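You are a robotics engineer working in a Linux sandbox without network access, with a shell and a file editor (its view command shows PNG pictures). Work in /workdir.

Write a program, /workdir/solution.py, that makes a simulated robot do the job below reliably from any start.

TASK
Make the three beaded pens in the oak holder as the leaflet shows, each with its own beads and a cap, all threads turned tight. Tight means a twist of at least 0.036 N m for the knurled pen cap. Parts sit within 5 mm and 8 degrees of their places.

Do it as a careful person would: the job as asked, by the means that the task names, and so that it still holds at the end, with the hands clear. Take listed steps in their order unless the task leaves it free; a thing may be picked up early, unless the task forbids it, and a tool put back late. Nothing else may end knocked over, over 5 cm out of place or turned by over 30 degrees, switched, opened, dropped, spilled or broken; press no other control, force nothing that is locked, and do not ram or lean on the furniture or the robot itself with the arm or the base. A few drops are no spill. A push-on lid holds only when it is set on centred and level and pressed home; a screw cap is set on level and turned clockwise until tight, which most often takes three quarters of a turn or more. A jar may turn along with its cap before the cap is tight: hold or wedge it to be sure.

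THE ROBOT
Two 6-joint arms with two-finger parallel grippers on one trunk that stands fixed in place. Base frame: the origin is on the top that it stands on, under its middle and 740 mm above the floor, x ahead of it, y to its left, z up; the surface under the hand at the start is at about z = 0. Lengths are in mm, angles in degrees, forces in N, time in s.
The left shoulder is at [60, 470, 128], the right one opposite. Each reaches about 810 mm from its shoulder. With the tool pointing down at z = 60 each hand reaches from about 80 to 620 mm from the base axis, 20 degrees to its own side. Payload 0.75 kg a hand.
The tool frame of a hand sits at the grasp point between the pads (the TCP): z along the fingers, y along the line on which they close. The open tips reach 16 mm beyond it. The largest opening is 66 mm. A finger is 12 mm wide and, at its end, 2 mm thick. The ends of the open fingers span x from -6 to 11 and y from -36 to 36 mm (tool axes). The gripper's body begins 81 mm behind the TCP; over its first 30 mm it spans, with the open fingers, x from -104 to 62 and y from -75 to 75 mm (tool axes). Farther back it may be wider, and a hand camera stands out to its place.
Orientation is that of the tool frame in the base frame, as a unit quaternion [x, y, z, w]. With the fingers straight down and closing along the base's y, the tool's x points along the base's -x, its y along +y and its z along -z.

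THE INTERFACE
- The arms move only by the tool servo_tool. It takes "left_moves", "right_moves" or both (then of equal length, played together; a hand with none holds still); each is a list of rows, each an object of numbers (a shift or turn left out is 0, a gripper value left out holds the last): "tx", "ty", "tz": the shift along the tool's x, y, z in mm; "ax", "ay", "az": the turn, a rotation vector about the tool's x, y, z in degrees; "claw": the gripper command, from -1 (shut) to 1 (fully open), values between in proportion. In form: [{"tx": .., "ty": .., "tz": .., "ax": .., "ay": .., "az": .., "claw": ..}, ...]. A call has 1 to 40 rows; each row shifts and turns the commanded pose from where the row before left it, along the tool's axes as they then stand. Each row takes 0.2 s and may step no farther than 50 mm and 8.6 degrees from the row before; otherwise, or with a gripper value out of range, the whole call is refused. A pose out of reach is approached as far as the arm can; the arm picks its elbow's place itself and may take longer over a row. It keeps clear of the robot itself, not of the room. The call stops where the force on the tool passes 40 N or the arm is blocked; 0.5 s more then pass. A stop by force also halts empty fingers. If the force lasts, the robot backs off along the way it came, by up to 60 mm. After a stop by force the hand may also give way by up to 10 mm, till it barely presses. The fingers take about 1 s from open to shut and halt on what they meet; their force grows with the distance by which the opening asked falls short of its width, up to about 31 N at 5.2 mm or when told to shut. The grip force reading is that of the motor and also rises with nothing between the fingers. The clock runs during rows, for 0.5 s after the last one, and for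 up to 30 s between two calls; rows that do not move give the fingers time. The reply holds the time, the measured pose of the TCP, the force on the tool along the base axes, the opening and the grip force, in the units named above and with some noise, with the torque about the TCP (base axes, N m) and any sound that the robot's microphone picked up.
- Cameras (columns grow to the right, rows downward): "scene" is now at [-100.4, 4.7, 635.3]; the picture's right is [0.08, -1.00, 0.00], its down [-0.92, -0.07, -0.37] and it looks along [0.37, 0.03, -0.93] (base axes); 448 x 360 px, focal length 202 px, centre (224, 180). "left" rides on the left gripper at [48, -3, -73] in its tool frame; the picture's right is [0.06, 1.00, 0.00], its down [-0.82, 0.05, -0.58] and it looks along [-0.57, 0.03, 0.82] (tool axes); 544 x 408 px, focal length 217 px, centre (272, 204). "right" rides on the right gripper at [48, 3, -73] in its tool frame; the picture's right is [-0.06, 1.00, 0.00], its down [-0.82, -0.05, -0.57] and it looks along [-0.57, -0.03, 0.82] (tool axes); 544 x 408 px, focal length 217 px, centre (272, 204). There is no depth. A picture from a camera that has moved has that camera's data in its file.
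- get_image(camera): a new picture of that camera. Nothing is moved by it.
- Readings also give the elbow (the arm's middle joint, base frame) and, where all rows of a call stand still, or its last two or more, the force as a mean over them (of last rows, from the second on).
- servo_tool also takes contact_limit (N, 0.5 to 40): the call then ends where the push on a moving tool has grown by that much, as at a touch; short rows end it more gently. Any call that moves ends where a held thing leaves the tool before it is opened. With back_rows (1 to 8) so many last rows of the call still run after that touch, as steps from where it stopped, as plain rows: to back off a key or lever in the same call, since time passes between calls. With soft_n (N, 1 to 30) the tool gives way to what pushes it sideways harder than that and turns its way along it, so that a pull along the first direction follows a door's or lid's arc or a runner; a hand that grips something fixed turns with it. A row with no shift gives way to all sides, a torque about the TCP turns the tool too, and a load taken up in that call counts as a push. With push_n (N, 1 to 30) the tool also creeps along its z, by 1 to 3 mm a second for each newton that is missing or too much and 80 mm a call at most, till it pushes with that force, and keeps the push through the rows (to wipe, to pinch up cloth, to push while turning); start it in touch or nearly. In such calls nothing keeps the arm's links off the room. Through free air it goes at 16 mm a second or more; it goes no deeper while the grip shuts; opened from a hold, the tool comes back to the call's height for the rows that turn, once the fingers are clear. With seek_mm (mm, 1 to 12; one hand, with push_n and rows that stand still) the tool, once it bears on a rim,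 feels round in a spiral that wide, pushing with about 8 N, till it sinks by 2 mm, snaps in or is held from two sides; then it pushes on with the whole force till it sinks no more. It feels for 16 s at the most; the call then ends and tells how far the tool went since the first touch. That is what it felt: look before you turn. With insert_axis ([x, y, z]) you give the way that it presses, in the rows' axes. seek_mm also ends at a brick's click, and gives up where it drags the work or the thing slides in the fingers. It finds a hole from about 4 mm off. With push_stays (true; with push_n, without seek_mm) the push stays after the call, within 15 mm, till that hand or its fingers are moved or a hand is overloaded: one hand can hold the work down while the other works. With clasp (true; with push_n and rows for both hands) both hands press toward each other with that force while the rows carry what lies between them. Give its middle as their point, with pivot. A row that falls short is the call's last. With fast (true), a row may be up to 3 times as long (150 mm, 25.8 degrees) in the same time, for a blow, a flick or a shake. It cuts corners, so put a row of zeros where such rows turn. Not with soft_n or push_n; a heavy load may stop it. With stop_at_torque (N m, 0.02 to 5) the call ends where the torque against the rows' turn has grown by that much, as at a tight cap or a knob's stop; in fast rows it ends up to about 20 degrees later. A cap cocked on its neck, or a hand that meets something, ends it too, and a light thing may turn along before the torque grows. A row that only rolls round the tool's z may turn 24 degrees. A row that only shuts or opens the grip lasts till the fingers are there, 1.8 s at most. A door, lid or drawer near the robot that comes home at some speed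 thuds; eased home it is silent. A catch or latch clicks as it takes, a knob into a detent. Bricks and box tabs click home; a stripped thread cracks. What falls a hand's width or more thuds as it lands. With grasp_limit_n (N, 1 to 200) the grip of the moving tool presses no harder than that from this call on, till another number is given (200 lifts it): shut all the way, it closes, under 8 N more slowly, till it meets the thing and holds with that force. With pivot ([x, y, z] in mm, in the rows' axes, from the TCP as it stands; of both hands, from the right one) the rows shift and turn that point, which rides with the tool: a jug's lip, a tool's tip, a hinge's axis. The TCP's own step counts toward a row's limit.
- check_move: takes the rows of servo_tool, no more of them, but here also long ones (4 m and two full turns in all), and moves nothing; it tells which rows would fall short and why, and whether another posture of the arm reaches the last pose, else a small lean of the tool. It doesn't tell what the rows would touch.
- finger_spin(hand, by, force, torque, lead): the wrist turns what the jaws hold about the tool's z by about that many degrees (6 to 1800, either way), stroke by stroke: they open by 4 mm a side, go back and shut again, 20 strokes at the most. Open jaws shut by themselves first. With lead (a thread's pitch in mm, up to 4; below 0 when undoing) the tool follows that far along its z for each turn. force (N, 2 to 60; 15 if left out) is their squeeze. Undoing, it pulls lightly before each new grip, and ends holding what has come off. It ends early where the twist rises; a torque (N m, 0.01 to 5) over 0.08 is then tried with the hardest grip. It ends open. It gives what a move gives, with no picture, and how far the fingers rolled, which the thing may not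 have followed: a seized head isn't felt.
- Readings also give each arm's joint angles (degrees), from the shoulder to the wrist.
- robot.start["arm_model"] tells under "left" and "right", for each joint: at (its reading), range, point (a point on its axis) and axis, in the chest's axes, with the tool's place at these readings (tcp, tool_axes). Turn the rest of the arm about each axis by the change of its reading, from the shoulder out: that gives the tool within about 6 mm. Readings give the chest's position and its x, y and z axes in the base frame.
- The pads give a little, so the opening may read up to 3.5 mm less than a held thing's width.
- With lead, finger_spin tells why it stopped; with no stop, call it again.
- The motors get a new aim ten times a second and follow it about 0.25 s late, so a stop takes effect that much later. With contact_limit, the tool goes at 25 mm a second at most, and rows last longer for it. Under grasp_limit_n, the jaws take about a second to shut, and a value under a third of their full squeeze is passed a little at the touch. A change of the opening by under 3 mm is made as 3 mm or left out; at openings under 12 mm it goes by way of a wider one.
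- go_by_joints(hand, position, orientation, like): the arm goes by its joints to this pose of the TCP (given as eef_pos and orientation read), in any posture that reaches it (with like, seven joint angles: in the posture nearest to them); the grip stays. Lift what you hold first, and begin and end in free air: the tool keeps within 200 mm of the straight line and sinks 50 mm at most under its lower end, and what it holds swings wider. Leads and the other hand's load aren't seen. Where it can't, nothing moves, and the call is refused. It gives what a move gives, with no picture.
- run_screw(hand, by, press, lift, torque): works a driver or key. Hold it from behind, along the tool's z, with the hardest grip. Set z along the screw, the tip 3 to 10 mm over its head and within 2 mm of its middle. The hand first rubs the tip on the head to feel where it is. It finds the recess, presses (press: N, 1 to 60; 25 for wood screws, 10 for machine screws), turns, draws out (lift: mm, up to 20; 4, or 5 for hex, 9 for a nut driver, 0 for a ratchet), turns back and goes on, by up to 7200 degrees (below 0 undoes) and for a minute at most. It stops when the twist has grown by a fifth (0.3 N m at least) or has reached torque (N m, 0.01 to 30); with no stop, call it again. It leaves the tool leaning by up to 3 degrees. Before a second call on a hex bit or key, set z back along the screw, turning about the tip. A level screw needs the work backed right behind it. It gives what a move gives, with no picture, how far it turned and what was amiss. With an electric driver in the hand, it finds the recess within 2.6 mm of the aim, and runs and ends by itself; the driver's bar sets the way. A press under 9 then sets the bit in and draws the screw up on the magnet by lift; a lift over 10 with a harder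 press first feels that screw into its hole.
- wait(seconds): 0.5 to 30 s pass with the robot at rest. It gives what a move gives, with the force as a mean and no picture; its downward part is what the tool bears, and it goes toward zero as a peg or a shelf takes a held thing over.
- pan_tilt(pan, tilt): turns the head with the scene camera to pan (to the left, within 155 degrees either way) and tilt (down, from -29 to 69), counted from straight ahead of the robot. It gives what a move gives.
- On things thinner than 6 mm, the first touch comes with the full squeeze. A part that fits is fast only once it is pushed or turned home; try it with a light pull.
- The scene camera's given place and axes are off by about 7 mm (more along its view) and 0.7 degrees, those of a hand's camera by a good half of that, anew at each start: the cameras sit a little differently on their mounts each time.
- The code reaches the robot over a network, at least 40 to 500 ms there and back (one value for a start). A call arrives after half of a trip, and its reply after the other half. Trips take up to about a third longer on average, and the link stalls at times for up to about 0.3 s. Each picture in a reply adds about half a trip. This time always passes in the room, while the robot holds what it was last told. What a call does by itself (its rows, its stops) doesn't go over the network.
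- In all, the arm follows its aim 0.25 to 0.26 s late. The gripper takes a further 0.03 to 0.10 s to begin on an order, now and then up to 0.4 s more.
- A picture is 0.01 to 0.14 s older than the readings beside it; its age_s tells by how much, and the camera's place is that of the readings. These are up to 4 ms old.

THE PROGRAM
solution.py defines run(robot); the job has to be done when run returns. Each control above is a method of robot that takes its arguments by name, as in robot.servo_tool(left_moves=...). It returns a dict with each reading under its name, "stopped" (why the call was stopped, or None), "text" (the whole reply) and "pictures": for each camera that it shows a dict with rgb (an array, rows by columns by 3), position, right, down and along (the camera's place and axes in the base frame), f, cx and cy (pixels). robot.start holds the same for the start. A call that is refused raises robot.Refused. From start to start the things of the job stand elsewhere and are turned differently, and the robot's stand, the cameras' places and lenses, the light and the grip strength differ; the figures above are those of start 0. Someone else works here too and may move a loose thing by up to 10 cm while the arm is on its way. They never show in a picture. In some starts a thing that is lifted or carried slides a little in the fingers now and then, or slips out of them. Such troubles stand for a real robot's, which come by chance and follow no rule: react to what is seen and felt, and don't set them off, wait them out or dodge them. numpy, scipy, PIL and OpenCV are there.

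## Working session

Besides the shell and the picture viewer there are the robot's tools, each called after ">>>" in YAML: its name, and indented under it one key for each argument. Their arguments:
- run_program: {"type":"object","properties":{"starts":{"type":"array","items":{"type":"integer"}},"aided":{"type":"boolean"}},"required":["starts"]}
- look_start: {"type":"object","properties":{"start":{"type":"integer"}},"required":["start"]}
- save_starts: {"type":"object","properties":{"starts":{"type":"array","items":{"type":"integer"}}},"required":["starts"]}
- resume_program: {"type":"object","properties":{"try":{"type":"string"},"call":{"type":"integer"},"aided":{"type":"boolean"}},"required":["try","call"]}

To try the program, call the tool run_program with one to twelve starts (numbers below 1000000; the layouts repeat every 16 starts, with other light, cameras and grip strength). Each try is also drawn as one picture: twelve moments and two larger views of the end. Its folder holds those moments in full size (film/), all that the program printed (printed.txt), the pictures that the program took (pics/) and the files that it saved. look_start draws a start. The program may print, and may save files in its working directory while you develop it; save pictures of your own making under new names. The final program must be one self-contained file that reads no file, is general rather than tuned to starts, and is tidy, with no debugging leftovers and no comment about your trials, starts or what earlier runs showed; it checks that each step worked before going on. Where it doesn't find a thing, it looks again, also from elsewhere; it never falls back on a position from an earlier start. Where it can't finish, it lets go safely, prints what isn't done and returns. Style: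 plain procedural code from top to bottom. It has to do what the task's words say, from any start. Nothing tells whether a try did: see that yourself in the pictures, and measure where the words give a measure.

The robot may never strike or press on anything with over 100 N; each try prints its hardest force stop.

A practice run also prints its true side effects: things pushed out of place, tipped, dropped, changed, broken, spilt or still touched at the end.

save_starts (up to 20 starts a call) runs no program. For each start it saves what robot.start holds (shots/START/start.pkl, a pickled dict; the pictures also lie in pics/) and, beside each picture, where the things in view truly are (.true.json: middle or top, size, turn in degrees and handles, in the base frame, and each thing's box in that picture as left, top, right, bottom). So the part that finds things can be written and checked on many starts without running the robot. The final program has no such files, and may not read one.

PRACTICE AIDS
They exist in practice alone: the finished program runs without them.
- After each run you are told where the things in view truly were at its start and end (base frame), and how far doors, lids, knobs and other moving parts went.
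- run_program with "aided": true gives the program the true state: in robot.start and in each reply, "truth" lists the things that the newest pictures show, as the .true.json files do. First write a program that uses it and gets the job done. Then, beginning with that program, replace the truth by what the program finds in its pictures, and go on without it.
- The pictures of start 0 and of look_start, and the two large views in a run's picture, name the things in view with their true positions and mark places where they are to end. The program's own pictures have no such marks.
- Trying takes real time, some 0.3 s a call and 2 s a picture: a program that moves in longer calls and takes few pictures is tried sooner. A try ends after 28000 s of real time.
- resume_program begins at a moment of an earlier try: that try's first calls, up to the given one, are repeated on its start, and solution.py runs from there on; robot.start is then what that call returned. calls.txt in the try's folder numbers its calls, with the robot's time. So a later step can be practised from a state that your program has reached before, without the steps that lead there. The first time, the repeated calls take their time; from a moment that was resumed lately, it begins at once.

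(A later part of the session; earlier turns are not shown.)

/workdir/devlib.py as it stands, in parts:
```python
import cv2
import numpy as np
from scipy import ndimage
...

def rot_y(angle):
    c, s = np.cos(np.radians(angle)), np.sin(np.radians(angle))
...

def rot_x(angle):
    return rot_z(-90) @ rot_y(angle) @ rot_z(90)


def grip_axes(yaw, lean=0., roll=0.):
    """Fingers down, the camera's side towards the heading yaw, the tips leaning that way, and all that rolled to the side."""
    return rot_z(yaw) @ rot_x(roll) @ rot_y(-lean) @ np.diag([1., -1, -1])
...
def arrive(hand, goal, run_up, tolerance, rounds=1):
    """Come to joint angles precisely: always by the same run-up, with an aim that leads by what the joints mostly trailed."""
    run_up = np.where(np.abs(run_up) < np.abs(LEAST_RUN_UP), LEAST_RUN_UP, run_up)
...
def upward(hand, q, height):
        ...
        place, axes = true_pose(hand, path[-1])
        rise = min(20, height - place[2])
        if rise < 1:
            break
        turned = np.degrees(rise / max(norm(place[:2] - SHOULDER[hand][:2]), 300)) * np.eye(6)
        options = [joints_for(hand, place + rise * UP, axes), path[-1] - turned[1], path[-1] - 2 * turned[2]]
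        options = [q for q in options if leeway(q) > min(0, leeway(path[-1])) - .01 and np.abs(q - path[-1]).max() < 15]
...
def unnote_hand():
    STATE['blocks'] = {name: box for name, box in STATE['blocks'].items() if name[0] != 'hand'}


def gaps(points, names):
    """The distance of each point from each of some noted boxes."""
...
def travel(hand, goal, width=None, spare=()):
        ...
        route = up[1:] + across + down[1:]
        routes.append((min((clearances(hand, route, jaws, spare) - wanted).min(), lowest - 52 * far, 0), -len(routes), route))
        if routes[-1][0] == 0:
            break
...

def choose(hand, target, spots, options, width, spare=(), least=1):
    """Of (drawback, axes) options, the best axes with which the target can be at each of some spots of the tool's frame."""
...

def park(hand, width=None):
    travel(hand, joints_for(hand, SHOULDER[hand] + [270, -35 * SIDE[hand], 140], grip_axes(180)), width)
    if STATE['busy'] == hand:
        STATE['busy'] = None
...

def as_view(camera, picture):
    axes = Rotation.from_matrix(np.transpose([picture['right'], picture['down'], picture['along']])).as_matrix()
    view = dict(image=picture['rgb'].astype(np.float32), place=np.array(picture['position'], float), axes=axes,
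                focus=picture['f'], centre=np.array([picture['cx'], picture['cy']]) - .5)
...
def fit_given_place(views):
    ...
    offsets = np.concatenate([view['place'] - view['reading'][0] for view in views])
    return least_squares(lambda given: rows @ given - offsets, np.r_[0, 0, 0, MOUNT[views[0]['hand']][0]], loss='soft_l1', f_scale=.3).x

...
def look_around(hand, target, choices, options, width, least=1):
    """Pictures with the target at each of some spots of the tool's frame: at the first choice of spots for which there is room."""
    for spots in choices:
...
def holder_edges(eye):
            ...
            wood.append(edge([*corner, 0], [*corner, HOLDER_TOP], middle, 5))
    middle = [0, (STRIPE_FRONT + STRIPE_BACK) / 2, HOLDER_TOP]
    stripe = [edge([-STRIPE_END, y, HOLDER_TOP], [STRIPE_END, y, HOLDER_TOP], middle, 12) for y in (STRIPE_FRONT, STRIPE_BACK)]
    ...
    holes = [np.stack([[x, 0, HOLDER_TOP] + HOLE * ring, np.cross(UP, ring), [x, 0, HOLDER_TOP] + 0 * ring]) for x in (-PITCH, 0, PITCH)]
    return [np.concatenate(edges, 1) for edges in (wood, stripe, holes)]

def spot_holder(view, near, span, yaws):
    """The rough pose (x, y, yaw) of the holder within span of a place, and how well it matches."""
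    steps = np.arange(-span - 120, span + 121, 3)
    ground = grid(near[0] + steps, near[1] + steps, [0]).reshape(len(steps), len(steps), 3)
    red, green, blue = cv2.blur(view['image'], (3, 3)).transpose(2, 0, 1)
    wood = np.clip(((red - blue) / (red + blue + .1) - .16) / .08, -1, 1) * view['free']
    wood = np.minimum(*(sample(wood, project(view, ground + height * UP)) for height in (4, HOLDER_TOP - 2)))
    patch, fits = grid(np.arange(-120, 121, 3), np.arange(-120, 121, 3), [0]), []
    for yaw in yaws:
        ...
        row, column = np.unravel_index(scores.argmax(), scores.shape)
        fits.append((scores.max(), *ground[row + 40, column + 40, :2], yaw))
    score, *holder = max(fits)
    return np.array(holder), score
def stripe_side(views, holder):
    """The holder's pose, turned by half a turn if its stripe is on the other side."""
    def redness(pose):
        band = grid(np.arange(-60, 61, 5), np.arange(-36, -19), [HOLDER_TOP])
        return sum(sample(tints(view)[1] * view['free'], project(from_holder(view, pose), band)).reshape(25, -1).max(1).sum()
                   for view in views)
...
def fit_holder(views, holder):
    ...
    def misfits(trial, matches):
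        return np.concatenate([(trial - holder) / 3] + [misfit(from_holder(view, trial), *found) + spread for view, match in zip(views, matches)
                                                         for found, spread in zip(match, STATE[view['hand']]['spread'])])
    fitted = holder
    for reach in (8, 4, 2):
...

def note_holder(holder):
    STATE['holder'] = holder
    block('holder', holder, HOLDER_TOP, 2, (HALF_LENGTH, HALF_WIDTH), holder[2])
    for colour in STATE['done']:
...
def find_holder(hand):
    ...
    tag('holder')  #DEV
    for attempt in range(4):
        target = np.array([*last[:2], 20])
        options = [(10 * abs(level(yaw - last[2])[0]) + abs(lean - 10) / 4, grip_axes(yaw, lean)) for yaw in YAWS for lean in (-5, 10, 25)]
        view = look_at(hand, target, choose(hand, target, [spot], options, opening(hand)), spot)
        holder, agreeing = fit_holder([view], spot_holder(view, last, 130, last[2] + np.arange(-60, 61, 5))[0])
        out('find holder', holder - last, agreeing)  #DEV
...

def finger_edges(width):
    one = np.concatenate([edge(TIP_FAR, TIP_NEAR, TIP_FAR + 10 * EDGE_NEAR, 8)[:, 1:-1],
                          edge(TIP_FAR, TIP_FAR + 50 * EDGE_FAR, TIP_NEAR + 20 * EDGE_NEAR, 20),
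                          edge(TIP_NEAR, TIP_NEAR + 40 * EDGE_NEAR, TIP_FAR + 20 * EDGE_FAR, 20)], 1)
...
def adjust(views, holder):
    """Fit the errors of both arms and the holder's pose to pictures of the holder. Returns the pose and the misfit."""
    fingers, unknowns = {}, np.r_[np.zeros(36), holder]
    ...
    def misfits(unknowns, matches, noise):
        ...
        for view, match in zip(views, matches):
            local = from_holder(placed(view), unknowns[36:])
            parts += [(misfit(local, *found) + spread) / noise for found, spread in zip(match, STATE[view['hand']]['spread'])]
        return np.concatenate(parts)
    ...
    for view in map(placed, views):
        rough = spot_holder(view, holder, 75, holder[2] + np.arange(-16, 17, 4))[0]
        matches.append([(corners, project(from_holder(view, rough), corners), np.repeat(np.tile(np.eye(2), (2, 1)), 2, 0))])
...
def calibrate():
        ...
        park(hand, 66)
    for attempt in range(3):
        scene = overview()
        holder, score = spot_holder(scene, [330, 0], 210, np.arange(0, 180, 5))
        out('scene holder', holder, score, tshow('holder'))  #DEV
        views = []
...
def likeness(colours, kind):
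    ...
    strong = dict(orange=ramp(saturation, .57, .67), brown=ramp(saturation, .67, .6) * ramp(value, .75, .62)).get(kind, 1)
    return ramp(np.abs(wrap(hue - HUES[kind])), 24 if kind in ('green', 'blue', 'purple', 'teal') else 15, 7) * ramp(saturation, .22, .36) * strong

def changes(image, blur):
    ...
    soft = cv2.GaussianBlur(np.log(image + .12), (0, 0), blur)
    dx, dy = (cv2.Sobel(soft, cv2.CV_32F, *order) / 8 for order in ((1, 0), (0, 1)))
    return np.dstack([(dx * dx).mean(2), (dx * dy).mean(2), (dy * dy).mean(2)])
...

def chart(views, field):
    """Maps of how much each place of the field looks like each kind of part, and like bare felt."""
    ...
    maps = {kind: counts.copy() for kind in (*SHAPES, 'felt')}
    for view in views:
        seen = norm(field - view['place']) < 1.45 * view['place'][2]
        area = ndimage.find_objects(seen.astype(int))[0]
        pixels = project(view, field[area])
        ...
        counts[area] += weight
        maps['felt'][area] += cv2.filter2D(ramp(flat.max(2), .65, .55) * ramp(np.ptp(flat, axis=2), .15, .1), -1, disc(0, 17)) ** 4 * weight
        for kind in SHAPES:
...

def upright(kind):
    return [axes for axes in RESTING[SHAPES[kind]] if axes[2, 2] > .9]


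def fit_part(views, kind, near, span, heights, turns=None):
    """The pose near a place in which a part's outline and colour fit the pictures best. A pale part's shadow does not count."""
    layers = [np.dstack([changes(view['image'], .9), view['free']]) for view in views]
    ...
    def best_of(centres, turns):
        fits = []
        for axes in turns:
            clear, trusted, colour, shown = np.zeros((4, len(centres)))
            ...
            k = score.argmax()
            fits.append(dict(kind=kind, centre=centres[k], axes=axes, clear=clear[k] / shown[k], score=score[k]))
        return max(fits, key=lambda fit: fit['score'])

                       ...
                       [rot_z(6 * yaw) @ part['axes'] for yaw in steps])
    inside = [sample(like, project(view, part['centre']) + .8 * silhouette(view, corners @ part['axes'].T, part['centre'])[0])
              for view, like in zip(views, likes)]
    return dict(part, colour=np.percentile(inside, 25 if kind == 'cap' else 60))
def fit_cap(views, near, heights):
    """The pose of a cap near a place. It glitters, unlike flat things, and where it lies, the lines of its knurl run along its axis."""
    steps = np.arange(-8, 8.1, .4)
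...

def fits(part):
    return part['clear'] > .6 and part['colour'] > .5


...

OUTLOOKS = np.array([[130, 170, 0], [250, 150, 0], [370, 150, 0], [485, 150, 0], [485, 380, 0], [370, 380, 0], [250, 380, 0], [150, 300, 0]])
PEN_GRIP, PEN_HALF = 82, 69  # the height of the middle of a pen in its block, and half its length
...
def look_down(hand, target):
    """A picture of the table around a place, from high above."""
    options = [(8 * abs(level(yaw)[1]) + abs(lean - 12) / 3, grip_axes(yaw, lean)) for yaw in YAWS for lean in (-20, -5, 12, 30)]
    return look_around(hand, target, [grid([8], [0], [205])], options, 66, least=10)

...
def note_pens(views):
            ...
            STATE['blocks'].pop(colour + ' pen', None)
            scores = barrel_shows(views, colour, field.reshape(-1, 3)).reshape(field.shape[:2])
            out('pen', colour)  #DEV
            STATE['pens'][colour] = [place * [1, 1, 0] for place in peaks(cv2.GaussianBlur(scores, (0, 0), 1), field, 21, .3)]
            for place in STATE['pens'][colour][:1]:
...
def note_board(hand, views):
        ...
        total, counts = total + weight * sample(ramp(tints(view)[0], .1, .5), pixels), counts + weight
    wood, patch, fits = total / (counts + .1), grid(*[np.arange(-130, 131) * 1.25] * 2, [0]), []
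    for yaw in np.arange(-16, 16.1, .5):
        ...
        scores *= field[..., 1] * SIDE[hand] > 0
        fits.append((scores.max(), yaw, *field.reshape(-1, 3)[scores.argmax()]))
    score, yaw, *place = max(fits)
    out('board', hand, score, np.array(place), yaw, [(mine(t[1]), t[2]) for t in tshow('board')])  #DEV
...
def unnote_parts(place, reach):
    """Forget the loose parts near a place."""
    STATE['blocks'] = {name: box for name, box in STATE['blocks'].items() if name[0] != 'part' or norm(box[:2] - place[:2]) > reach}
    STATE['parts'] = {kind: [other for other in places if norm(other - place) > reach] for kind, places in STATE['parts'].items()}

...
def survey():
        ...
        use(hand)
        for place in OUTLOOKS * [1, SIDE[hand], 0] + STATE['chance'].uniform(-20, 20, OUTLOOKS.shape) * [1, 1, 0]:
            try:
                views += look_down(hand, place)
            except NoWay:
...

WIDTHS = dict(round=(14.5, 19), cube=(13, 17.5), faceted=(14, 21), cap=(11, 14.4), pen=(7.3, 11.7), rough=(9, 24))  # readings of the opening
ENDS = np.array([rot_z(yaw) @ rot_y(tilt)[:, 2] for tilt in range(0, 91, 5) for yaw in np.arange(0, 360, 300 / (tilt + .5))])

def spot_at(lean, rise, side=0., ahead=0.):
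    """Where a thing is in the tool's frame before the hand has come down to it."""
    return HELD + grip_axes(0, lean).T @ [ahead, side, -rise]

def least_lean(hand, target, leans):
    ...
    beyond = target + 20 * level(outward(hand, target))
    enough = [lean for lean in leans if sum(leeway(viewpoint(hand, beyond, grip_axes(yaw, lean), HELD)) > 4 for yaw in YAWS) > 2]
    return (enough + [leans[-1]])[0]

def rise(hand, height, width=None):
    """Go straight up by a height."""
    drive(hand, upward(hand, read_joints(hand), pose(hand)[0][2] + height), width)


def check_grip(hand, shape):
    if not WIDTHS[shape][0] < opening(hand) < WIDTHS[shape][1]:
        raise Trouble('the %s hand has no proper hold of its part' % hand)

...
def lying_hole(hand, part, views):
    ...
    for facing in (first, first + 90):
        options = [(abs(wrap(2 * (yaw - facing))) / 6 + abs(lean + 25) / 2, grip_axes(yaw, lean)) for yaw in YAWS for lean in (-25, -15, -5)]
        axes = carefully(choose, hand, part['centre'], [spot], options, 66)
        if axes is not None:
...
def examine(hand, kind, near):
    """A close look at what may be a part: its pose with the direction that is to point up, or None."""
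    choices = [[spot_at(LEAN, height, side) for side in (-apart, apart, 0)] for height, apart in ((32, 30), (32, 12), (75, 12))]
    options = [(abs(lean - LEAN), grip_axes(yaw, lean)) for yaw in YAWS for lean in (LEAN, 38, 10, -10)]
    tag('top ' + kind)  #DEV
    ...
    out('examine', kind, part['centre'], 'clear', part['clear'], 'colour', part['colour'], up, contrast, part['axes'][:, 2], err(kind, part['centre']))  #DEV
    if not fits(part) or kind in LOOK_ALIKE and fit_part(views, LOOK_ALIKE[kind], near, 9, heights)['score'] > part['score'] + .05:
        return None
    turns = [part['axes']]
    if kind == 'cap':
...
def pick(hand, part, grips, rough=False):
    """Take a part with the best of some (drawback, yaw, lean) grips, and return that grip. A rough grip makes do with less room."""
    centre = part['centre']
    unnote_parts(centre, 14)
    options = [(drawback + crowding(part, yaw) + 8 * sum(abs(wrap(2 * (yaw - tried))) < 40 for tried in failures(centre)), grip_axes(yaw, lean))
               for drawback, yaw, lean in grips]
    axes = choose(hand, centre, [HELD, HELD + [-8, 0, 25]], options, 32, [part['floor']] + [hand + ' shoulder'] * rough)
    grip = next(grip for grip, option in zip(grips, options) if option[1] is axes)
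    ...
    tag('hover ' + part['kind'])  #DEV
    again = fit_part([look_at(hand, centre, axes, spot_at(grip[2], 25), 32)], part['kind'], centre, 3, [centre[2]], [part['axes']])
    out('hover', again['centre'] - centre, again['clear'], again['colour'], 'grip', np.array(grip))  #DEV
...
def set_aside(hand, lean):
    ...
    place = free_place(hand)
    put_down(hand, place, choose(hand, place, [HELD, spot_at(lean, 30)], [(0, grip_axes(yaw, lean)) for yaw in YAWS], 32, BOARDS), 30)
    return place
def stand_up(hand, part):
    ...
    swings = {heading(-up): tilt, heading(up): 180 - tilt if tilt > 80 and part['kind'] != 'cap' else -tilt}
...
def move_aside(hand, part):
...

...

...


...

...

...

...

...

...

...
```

```bash
cd /workdir && python - <<'E'
from ed import *
sub('a_arm',"import cv2\n",'''"""Make the three beaded pens of the leaflet.

Both hand cameras are first calibrated on the oak holder, and the table is surveyed. Then the leaflet's steps follow: the pens
go into the holder, the beads go on layer by layer, and one hand turns each cap tight while the other holds the pen. Every
step is checked by a look, and done again after a new survey if it has failed. Lengths are in mm, angles in degrees.
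"""

import cv2
''')
sub('a_arm','''def rot_x(angle):
    return rot_z(-90) @ rot_y(angle) @ rot_z(90)


''','')
sub('a_arm','''def rot_y(angle):''','''def rot_x(angle):
    c, s = np.cos(np.radians(angle)), np.sin(np.radians(angle))
    return np.array([[1, 0, 0], [0, c, -s], [0, s, c]])


def rot_y(angle):''')
sub('a_arm','"""Fingers down, the camera\'s side towards the heading yaw, the tips leaning that way, and all that rolled to the side."""',
 '"""Fingers down, the camera\'s side towards the heading yaw, the tips leaning that way, and all rolled to the side."""')
sub('a_arm','"""Come to joint angles precisely: always by the same run-up, with an aim that leads by what the joints mostly trailed."""',
 '"""Come to joint angles precisely: always by the same run-up, the aim leading by what the joints mostly trailed."""')
sub('a_arm',"""        rise = min(20, height - place[2])
        if rise < 1:
            break
        turned = np.degrees(rise / max(""","""        step = min(20, height - place[2])
        if step < 1:
            break
        turned = np.degrees(step / max(""")
sub('a_arm',"place + rise * UP, axes)","place + step * UP, axes)")
sub('b_room',"""        routes.append((min((clearances(hand, route, jaws, spare) - wanted).min(), lowest - 52 * far, 0), -len(routes), route))
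""","""        room = (clearances(hand, route, jaws, spare) - wanted).min()
        routes.append((min(room, lowest - 52 * far, 0), -len(routes), route))
""")
sub('b_room','''def choose(hand''','''def any_yaw(lean, roll=0.):
    """Options of the hand's axes all round, with no drawback."""
    return [(0, grip_axes(yaw, lean, roll)) for yaw in YAWS]


def choose(hand''')
sub('b_room','''def park(hand, width=None):
''','''def park(hand, width=None):
    """Bring a hand out of the other's way, high in front of its shoulder."""
''')
sub('c_see',"""    return least_squares(lambda given: rows @ given - offsets, np.r_[0, 0, 0, MOUNT[views[0]['hand']][0]], loss='soft_l1', f_scale=.3).x""",
"""    nominal = np.r_[0, 0, 0, MOUNT[views[0]['hand']][0]]
    return least_squares(lambda given: rows @ given - offsets, nominal, loss='soft_l1', f_scale=.3).x""")
sub('c_see','"""Pictures with the target at each of some spots of the tool\'s frame: at the first choice of spots for which there is room."""',
 '"""Pictures with the target at each of some spots of the tool\'s frame: the first choice of spots that there is room for."""')
cut('c_see',"    middle = [0, (STRIPE_FRONT + STRIPE_BACK) / 2, HOLDER_TOP]","    return [np.concatenate(edges, 1)","""    top, line = HOLDER_TOP, (STRIPE_FRONT + STRIPE_BACK) / 2
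    stripe = [edge([-STRIPE_END, y, top], [STRIPE_END, y, top], [0, line, top], 12) for y in (STRIPE_FRONT, STRIPE_BACK)]
    stripe += [edge([x, line - 1, top], [x, line + 1, top], [0, line, top], 2) for x in (-STRIPE_END, STRIPE_END)]
    ring = np.array([level(angle) for angle in range(0, 360, 30)])
    holes = [np.stack([[x, 0, top] + HOLE * ring, np.cross(UP, ring), [x, 0, top] + 0 * ring]) for x in (-PITCH, 0, PITCH)]
""")
cut('c_see',"        return np.concatenate([(trial - holder) / 3]","    fitted = holder","""        edges = [misfit(from_holder(view, trial), *found) + spread
                 for view, match in zip(views, matches) for found, spread in zip(match, STATE[view['hand']]['spread'])]
        return np.concatenate([(trial - holder) / 3] + edges)

""")
sub('c_see',"""        options = [(10 * abs(level(yaw - last[2])[0]) + abs(lean - 10) / 4, grip_axes(yaw, lean)) for yaw in YAWS for lean in (-5, 10, 25)]""",
"""        options = [(10 * abs(level(yaw - last[2])[0]) + abs(lean - 10) / 4, grip_axes(yaw, lean))
                   for yaw in YAWS for lean in (-5, 10, 25)]""")
sub('c_see',"""            local = from_holder(placed(view), unknowns[36:])
            parts += [(misfit(local, *found) + spread) / noise for found, spread in zip(match, STATE[view['hand']]['spread'])]""",
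"""            local, spreads = from_holder(placed(view), unknowns[36:]), STATE[view['hand']]['spread']
            parts += [(misfit(local, *found) + spread) / noise for found, spread in zip(match, spreads)]""")
sub('c_see',"    red, green, blue = cv2.blur(","    red, _, blue = cv2.blur(")
sub('c_see',"np.arange(-120, 121, 3), [0]), []","np.arange(-120, 121, 3), [0]), []")
sub('c_see',"    patch, fits = grid(","    patch, found = grid(")
sub('c_see',"        fits.append((scores.max(), *ground","        found.append((scores.max(), *ground")
sub('c_see',"score, *holder = max(fits)","score, *holder = max(found)")
sub('c_see',"def redness(pose):","def redness(trial):")
sub('c_see',"from_holder(view, pose), band","from_holder(view, trial), band")
sub('c_see',"""    for attempt in range(4):
        target""","""    for _ in range(4):
        target""")
sub('c_see',"""    for attempt in range(3):
        scene = overview()
        holder, score = spot_holder(scene, [330, 0], 210, np.arange(0, 180, 5))
        out('scene holder', holder, score, tshow('holder'))  #DEV""","""    for _ in range(3):
        scene = overview()
        holder = spot_holder(scene, [330, 0], 210, np.arange(0, 180, 5))
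        out('scene holder', holder, tshow('holder'))  #DEV""")
sub('c_see',"""    score, *holder = max(found)
    return np.array(holder), score""","""    return np.array(max(found)[1:])""")
sub('c_see','''within span of a place, and how well it matches."""''','''within span of a place."""''')
sub('c_see',"last[2] + np.arange(-60, 61, 5))[0])","last[2] + np.arange(-60, 61, 5)))")
sub('c_see',"holder[2] + np.arange(-16, 17, 4))[0]","holder[2] + np.arange(-16, 17, 4))")
sub('c_see','''def note_holder(holder):
''','''def note_holder(holder):
    """Note the holder's pose, and the pens that stand in it."""
''')
sub('c_see','''def finger_edges(width):
''','''def finger_edges(width):
    """The edges of both fingers at an opening, in the tool's frame."""
''')
sub('c_see','''def as_view(camera, picture):
''','''def as_view(camera, picture):
    """A picture in the form used here. That of a hand's camera also holds the hand's last readings."""
''')
sub('c_see',"Returns the pose and the misfit.","Returns the pose, the misfit and the edge count.")
sub('c_see',"""Fit the errors of both arms and the holder's pose to pictures of the holder. Returns the pose, the misfit and the edge count.""","""Fit the errors of both arms and the holder's pose to pictures of it. Returns the pose, the misfit and the edge count.""")
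sub('d_parts',"""    return ramp(np.abs(wrap(hue - HUES[kind])), 24 if kind in ('green', 'blue', 'purple', 'teal') else 15, 7) * ramp(saturation, .22, .36) * strong""",
"""    width = 24 if kind in ('green', 'blue', 'purple', 'teal') else 15
    return ramp(np.abs(wrap(hue - HUES[kind])), width, 7) * ramp(saturation, .22, .36) * strong""")
sub('d_parts',"""        maps['felt'][area] += cv2.filter2D(ramp(flat.max(2), .65, .55) * ramp(np.ptp(flat, axis=2), .15, .1), -1, disc(0, 17)) ** 4 * weight""",
"""        grey = ramp(flat.max(2), .65, .55) * ramp(np.ptp(flat, axis=2), .15, .1)
        maps['felt'][area] += cv2.filter2D(grey, -1, disc(0, 17)) ** 4 * weight""")
sub('d_parts',"*order) / 8 for order in","*way) / 8 for way in")
sub('d_parts',"The pose near a place in which a part's outline and colour fit the pictures best. A pale part's shadow does not count.","The pose near a place in which a part's outline and colour fit the pictures best. A pale part's shadow is left out.")
sub('d_parts',"        fits = []\n","        found = []\n")
sub('d_parts',"            fits.append(dict(","            found.append(dict(")
sub('d_parts',"return max(fits, key","return max(found, key")
sub('d_parts',"""    inside = [sample(like, project(view, part['centre']) + .8 * silhouette(view, corners @ part['axes'].T, part['centre'])[0])
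              for view, like in zip(views, likes)]""","""    centre, body = part['centre'], corners @ part['axes'].T
    inside = [sample(like, project(view, centre) + .8 * silhouette(view, body, centre)[0]) for view, like in zip(views, likes)]""")
sub('d_parts',"The pose of a cap near a place. It glitters, unlike flat things, and where it lies, the lines of its knurl run along its axis.","The pose of a cap near a place. It glitters, unlike flat things, and if it lies, its knurl's lines show its axis.")
sub('d_parts','''def upright(kind):
''','''def upright(kind):
    """The turns in which a part can stand."""
''')
sub('d_parts','''def fits(part):
''','''def fits(part):
    """Whether a fitted part is really there."""
''')
sub('e_survey',"""OUTLOOKS = np.array([[130, 170, 0], [250, 150, 0], [370, 150, 0], [485, 150, 0], [485, 380, 0], [370, 380, 0], [250, 380, 0], [150, 300, 0]])""",
"""OUTLOOKS = np.array([[130, 170], [250, 150], [370, 150], [485, 150], [485, 380], [370, 380], [250, 380], [150, 300]])""")
sub('e_survey',"""        for place in OUTLOOKS * [1, SIDE[hand], 0] + STATE['chance'].uniform(-20, 20, OUTLOOKS.shape) * [1, 1, 0]:
            try:
                views += look_down(hand, place)""","""        for place in OUTLOOKS * [1, SIDE[hand]] + STATE['chance'].uniform(-20, 20, OUTLOOKS.shape):
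            try:
                views += look_down(hand, np.r_[place, 0])""")
sub('e_survey',"""    options = [(8 * abs(level(yaw)[1]) + abs(lean - 12) / 3, grip_axes(yaw, lean)) for yaw in YAWS for lean in (-20, -5, 12, 30)]""",
"""    options = [(8 * abs(level(yaw)[1]) + abs(lean - 12) / 3, grip_axes(yaw, lean))
               for yaw in YAWS for lean in (-20, -5, 12, 30)]""")
sub('e_survey',"""            scores = barrel_shows(views, colour, field.reshape(-1, 3)).reshape(field.shape[:2])
""","""            scores = barrel_shows(views, colour, field.reshape(-1, 3)).reshape(field.shape[:2])
            scores = cv2.GaussianBlur(scores, (0, 0), 1)
""")
sub('e_survey',"peaks(cv2.GaussianBlur(scores, (0, 0), 1), field, 21, .3)","peaks(scores, field, 21, .3)")
sub('e_survey',"""    for view in views:
        pixels = project(view, field)
        weight = sample(view['free'], pixels) * (norm(field - view['place']) < 1.45 * view['place'][2]) * (view['hand'] == hand)""",
"""    for view in views:
        pixels = project(view, field)
        weight = sample(view['free'], pixels) * seen_steeply(view, field) * (view['hand'] == hand)""")
sub('d_parts',"        seen = norm(field - view['place']) < 1.45 * view['place'][2]\n","        seen = seen_steeply(view, field)\n")
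sub('d_parts','''def chart(views''','''def seen_steeply(view, field):
    """Which places of the field a view sees from well above."""
    return norm(field - view['place']) < 1.45 * view['place'][2]


def chart(views''')
sub('e_survey',"wood, patch, fits = total","wood, patch, found = total")
sub('e_survey',"        fits.append((scores.max(), yaw","        found.append((scores.max(), yaw")
sub('e_survey',"*place = max(fits)","*place = max(found)")
sub('e_survey',"""    STATE['blocks'] = {name: box for name, box in STATE['blocks'].items() if name[0] != 'part' or norm(box[:2] - place[:2]) > reach}
    STATE['parts'] = {kind: [other for other in places if norm(other - place) > reach] for kind, places in STATE['parts'].items()}""",
"""    STATE['blocks'] = {name: box for name, box in STATE['blocks'].items()
                       if name[0] != 'part' or norm(box[:2] - place[:2]) > reach}
    STATE['parts'] = {kind: [other for other in places if norm(other - place) > reach]
                      for kind, places in STATE['parts'].items()}""")
sub('f_pick',"""WIDTHS = dict(round=(14.5, 19), cube=(13, 17.5), faceted=(14, 21), cap=(11, 14.4), pen=(7.3, 11.7), rough=(9, 24))  # readings of the opening""",
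"""# What the opening reads with a proper hold of each shape.
WIDTHS = dict(round=(14.5, 19), cube=(13, 17.5), faceted=(14, 21), cap=(11, 14.4), pen=(7.3, 11.7), rough=(9, 24))
# Directions all over the upper half of a sphere.""")
sub('f_pick',"def spot_at(lean, rise, side","def spot_at(lean, height, side")
sub('f_pick',"[ahead, side, -rise]","[ahead, side, -height]")
cut('f_pick',"    enough = [lean for lean in leans","\n\ndef rise","""    for lean in leans:
        if sum(leeway(viewpoint(hand, beyond, grip_axes(yaw, lean), HELD)) > 4 for yaw in YAWS) > 2:
            break
    return lean
""")
sub('f_pick',"""        options = [(abs(wrap(2 * (yaw - facing))) / 6 + abs(lean + 25) / 2, grip_axes(yaw, lean)) for yaw in YAWS for lean in (-25, -15, -5)]""",
"""        options = [(abs(wrap(2 * (yaw - facing))) / 6 + abs(lean + 25) / 2, grip_axes(yaw, lean))
                   for yaw in YAWS for lean in (-25, -15, -5)]""")
sub('f_pick',"""    choices = [[spot_at(LEAN, height, side) for side in (-apart, apart, 0)] for height, apart in ((32, 30), (32, 12), (75, 12))]""",
"""    choices = [[spot_at(LEAN, height, side) for side in (-apart, apart, 0)]
               for height, apart in ((32, 30), (32, 12), (75, 12))]""")
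sub('f_pick',"""    if not fits(part) or kind in LOOK_ALIKE and fit_part(views, LOOK_ALIKE[kind], near, 9, heights)['score'] > part['score'] + .05:
        return None
""","""    if not fits(part):
        return None
    if kind in LOOK_ALIKE and fit_part(views, LOOK_ALIKE[kind], near, 9, heights)['score'] > part['score'] + .05:
        return None
""")
sub('f_pick',"Take a part with the best of some (drawback, yaw, lean) grips, and return that grip. A rough grip makes do with less room.","Take a part with the best of some (drawback, yaw, lean) grips, and return that grip. A rough one needs less room.")
cut('f_pick',"    options = [(drawback + crowding(part, yaw)","    axes = choose(hand, centre, [HELD, HELD","""    tried = np.array(failures(centre))
    options = [(drawback + crowding(part, yaw) + 8 * (np.abs(wrap(2 * (yaw - tried))) < 40).sum(), grip_axes(yaw, lean))
               for drawback, yaw, lean in grips]
""")
sub('f_pick',"""    again = fit_part([look_at(hand, centre, axes, spot_at(grip[2], 25), 32)], part['kind'], centre, 3, [centre[2]], [part['axes']])""",
"""    view = look_at(hand, centre, axes, spot_at(grip[2], 25), 32)
    again = fit_part([view], part['kind'], centre, 3, [centre[2]], [part['axes']])""")
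sub('f_pick',"[(0, grip_axes(yaw, lean)) for yaw in YAWS]","any_yaw(lean)")
sub('f_pick',"""    after = {(yaw, lean): np.clip(lean - swing, -44, 38) for yaw, swing in swings.items() for lean in (38, 29, 10, -10, -30, -42)}""",
"""    after = {(yaw, lean): np.clip(lean - swing, -44, 38)
             for yaw, swing in swings.items() for lean in (38, 29, 10, -10, -30, -42)}""")
sub('f_pick',"""    yaws = good[0] + np.arange(0, 360, 7.5)
    grips = [(np.abs(wrap(yaw - good)).min() / 3 + abs(lean - 10) / 10, yaw, lean) for yaw in yaws for lean in (38, 29, 10, -10, -30)]""",
"""    grips = [(np.abs(wrap(yaw - good)).min() / 3 + abs(lean - 10) / 10, yaw, lean)
             for yaw in good[0] + np.arange(0, 360, 7.5) for lean in (38, 29, 10, -10, -30)]""")
sub('f_pick',"        for attempt in range(8):","        for _ in range(8):")
sub('f_pick','''def check_grip(hand, shape):
''','''def check_grip(hand, shape):
    """Make sure by the fingers' opening that they hold a thing of this shape."""
''')
sub('g_pens',"[(0, grip_axes(yaw, lean)) for yaw in YAWS]","any_yaw(lean)",9)
sub('g_pens',"as a bright disc, with two edges where it is bare.","as a bright disc, with two edges where it is bare.")
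sub('g_pens',"""    layers = [np.dstack([changes(view['image'], .7), cv2.GaussianBlur(np.log(view['image'].min(2) + .2), (0, 0), .7)]) for view in views]""",
"""    layers = [np.dstack([changes(view['image'], .7), cv2.GaussianBlur(np.log(view['image'].min(2) + .2), (0, 0), .7)])
              for view in views]""")
sub('g_pens',"The place of a rod's tip near a given one, and how well it shows: as a bright disc, with two edges where it is bare.","The place of a rod's tip near a given one, and how well it shows: as a bright disc, with two edges below it.")
sub('g_pens','''def rod_views(hand, tip, axes, lean, width=None):
''','''def rod_views(hand, tip, axes, lean, width=None):
    """Three pictures of a rod's tip."""
''')
cut('g_pens',"def inspect(colour):","def pen_is_in",'''def inspect(colour, hand=None):
    """Pictures of the top of a pen in the holder, by a given hand or else by the one at work."""
    hand, tip = hand or use(hand_at(socket(colour))), socket(colour) + ROD_TIP * UP
    return rod_views(hand, tip, choose(hand, tip, rod_spots(LEAN), any_yaw(LEAN), 32), LEAN, 32)


''')
sub('g_pens',"hand or use(hand_at(socket(colour)))","hand or use(STATE['busy'] or nearer(socket(colour)))")
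sub('g_pens',"""    tip, score = find_rod(inspect(colour), socket(colour) + ROD_TIP * UP, 7)
    out('PEN IN', colour, tip - socket(colour), score)  #DEV""","""    _, score = find_rod(inspect(colour), socket(colour) + ROD_TIP * UP, 7)
    out('PEN IN', colour, _ - socket(colour), score)  #DEV""")
sub('h_thread',"The roll of the hand that sets a round bead upright, which the fingers may have turned as they shut. The hole's rim shows it.","The roll of the hand that sets the hole of a round bead upright. The fingers may turn such a bead as they shut.")
sub('h_thread',"Come precisely to joint angles, then go down by the shoulder alone, in short steps, by a depth or till the hand stalls.","Come precisely to joint angles, then go down by the shoulder alone, in short steps, by a depth or till it stalls.")
sub('h_thread',"""    options = [(12 * along[yaw] + abs(lean + 60) / 5, grip_axes(yaw, lean)) for yaw in YAWS for lean in (-30, -45, -60, -72) if along[yaw] < .92]""",
"""    options = [(12 * along[yaw] + abs(lean + 60) / 5, grip_axes(yaw, lean))
               for yaw in YAWS for lean in (-30, -45, -60, -72) if along[yaw] < .92]""")
sub('h_thread',"A cap goes on by only 3 mm, but then carries its pen. Lift it by the height of a bead to see that, and set the pen down again.","A cap goes on by only 3 mm, but then carries its pen. Lift it by a bead's height to see that, and set it down again.")
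sub('h_thread',"""        tip, options = socket(colour) + ROD_TIP * UP, [(0, grip_axes(yaw, lean, roll)) for yaw in YAWS]
        axes = choose(hand, tip, [spot_at(lean, -5), spot_at(lean, 30, 0, -10)] + rod_spots(lean), options, 32, [colour + ' pen'])""",
"""        tip, spots = socket(colour) + ROD_TIP * UP, [spot_at(lean, -5), spot_at(lean, 30, 0, -10)] + rod_spots(lean)
        axes = choose(hand, tip, spots, any_yaw(lean, roll), 32, [colour + ' pen'])""")
sub('i_caps',"Joint angles on the way on which a hand reaches for a pen's barrel from the side, its camera low and facing the beads.","Joint angles on the way on which a hand reaches for a pen's barrel from the side, with its camera low.")
sub('i_caps',"The score and the hand's axes of the clockwise stroke about a cap that is longest, up to 100 degrees, and most upright.","The score and the hand's axes of the longest and most upright clockwise stroke about a cap, up to 100 degrees.")
sub('i_caps',"Whether a cap has had all its turns and the last strokes took clearly more twist than the first ones, or twice as many turns.","Whether a cap has had all its turns, the last strokes with clearly more twist than the first, or twice as many.")
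sub('i_caps',"""    tip = socket(colour) + ROD_TIP * UP
    axes = choose(hand, tip, rod_spots(LEAN), [(0, grip_axes(yaw, LEAN)) for yaw in YAWS], 32)
    tag('find cap')  #DEV
    cap = on_rod(rod_views(hand, tip, axes, LEAN, 32), colour""","""    tag('find cap')  #DEV
    cap = on_rod(inspect(colour, hand), colour""")
sub('i_caps',"for turned in range(0, THREAD + 700, angle):","for _ in range(0, THREAD + 700, angle):")
sub('i_caps',"        if turned > 900: tag(","        turned = _  #DEV\n        if turned > 900: tag(")
sub('j_run','''def free_hands():
''','''def free_hands():
    """Have both hands put back whatever they still hold."""
''')
sub('j_run','''def run(robot):
''','''def run(robot):
    """Do the leaflet's steps in their order. Where one cannot be done, let go and say what is left."""
''')
s=open('mock.py').read()
s=s.replace("L.spot_holder=lambda v,n,s,y:(np.array([*H['centre'][:2],H['yaw']]),1)","L.spot_holder=lambda v,n,s,y:np.array([*H['centre'][:2],H['yaw']])")
open('mock.py','w').write(s)
E
python build.py final && grep -nE '^.{128,}$' solution.py; wc -l solution.py; python build.py dev exp.py && SHOW=tight,TROUBLE,STOP,no,drift python mock.py 1 9 2>&1 | tail; python - <<'E'
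import sys; sys.path.insert(0,'/workdir')
import devlib as L, numpy as np
print(np.abs(L.rot_x(20)-L.rot_z(-90)@L.rot_y(20)@L.rot_z(90)).max())
E
```

```text
1730 solution.py
no way: the left hand has no way to [177. 298.   8.]
All three pens are beaded, and their caps are tight.
1 time 1237 {'pink': 4, 'teal': 4, 'purple': 4}
All three pens are beaded, and their caps are tight.
9 time 1228 {'pink': 4, 'teal': 4, 'purple': 4}
2.094269368838496e-17
```

```bash
cd /workdir && cat > t50.py <<'E'
from ds import *
import sys,time
for run in sys.argv[1:]:
    P=pics(run); C=[e for e in P if e['tag']=='cal']
    for h in L.HANDS: STATE[h]=dict(zero=np.zeros(6),shift=np.zeros(3))
    views=[]
    for e in C:
        STATE['reply']=e['r']; v=L.as_view(e['h'],dict(e['pic'],rgb=rgb(e)))
        if e['h']=='scene': sc=dict(v,image=v['image']/L.whitest([v['image']]),free=L.unhidden(v))
        else: views.append(v)
    t=time.time(); holder=L.spot_holder(sc,[330,0],210,np.arange(0,180,5))
    print(run,*L.adjust(views,holder),time.time()-t)
    for h in L.HANDS: print(*[STATE[h][k] for k in ('zero','shift','eye','given')])
E
python t50.py 036_start35 036_start16
```

```text
036_start35 [324.31  48.36 169.11] 0.45042767936246314 127.0 3.403860569000244
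[-0.73  0.33 -0.18  0.1   0.74 -1.5 ] [ 0.05 -0.37 -0.11] [ 51.48  -5.03 -83.15] [  0.35  -0.96  -2.14  45.07  -2.72 -69.79]
[ 1.08 -0.04 -0.55 -1.43 -1.88 -0.17] [-0.06  0.36 -5.36] [ 52.05   6.15 -78.57] [  0.79  -0.42  -0.09  47.58   2.93 -73.5 ]
036_start16 [283.35 -16.87 184.74] 0.5275600134214385 125.0 3.4086310863494873
[ 0.59 -0.31  0.2  -1.44 -0.33  1.23] [-0.04 -0.08 -1.97] [ 51.22  -3.68 -72.42] [  0.25  -0.61  -1.44  47.85  -2.89 -73.2 ]
[-0.41 -0.32  0.53  1.12 -0.35 -0.76] [ 0.03  0.08 -1.64] [ 47.78  -1.53 -70.99] [  0.5   -0.42   0.2   47.81   2.92 -73.1 ]
```

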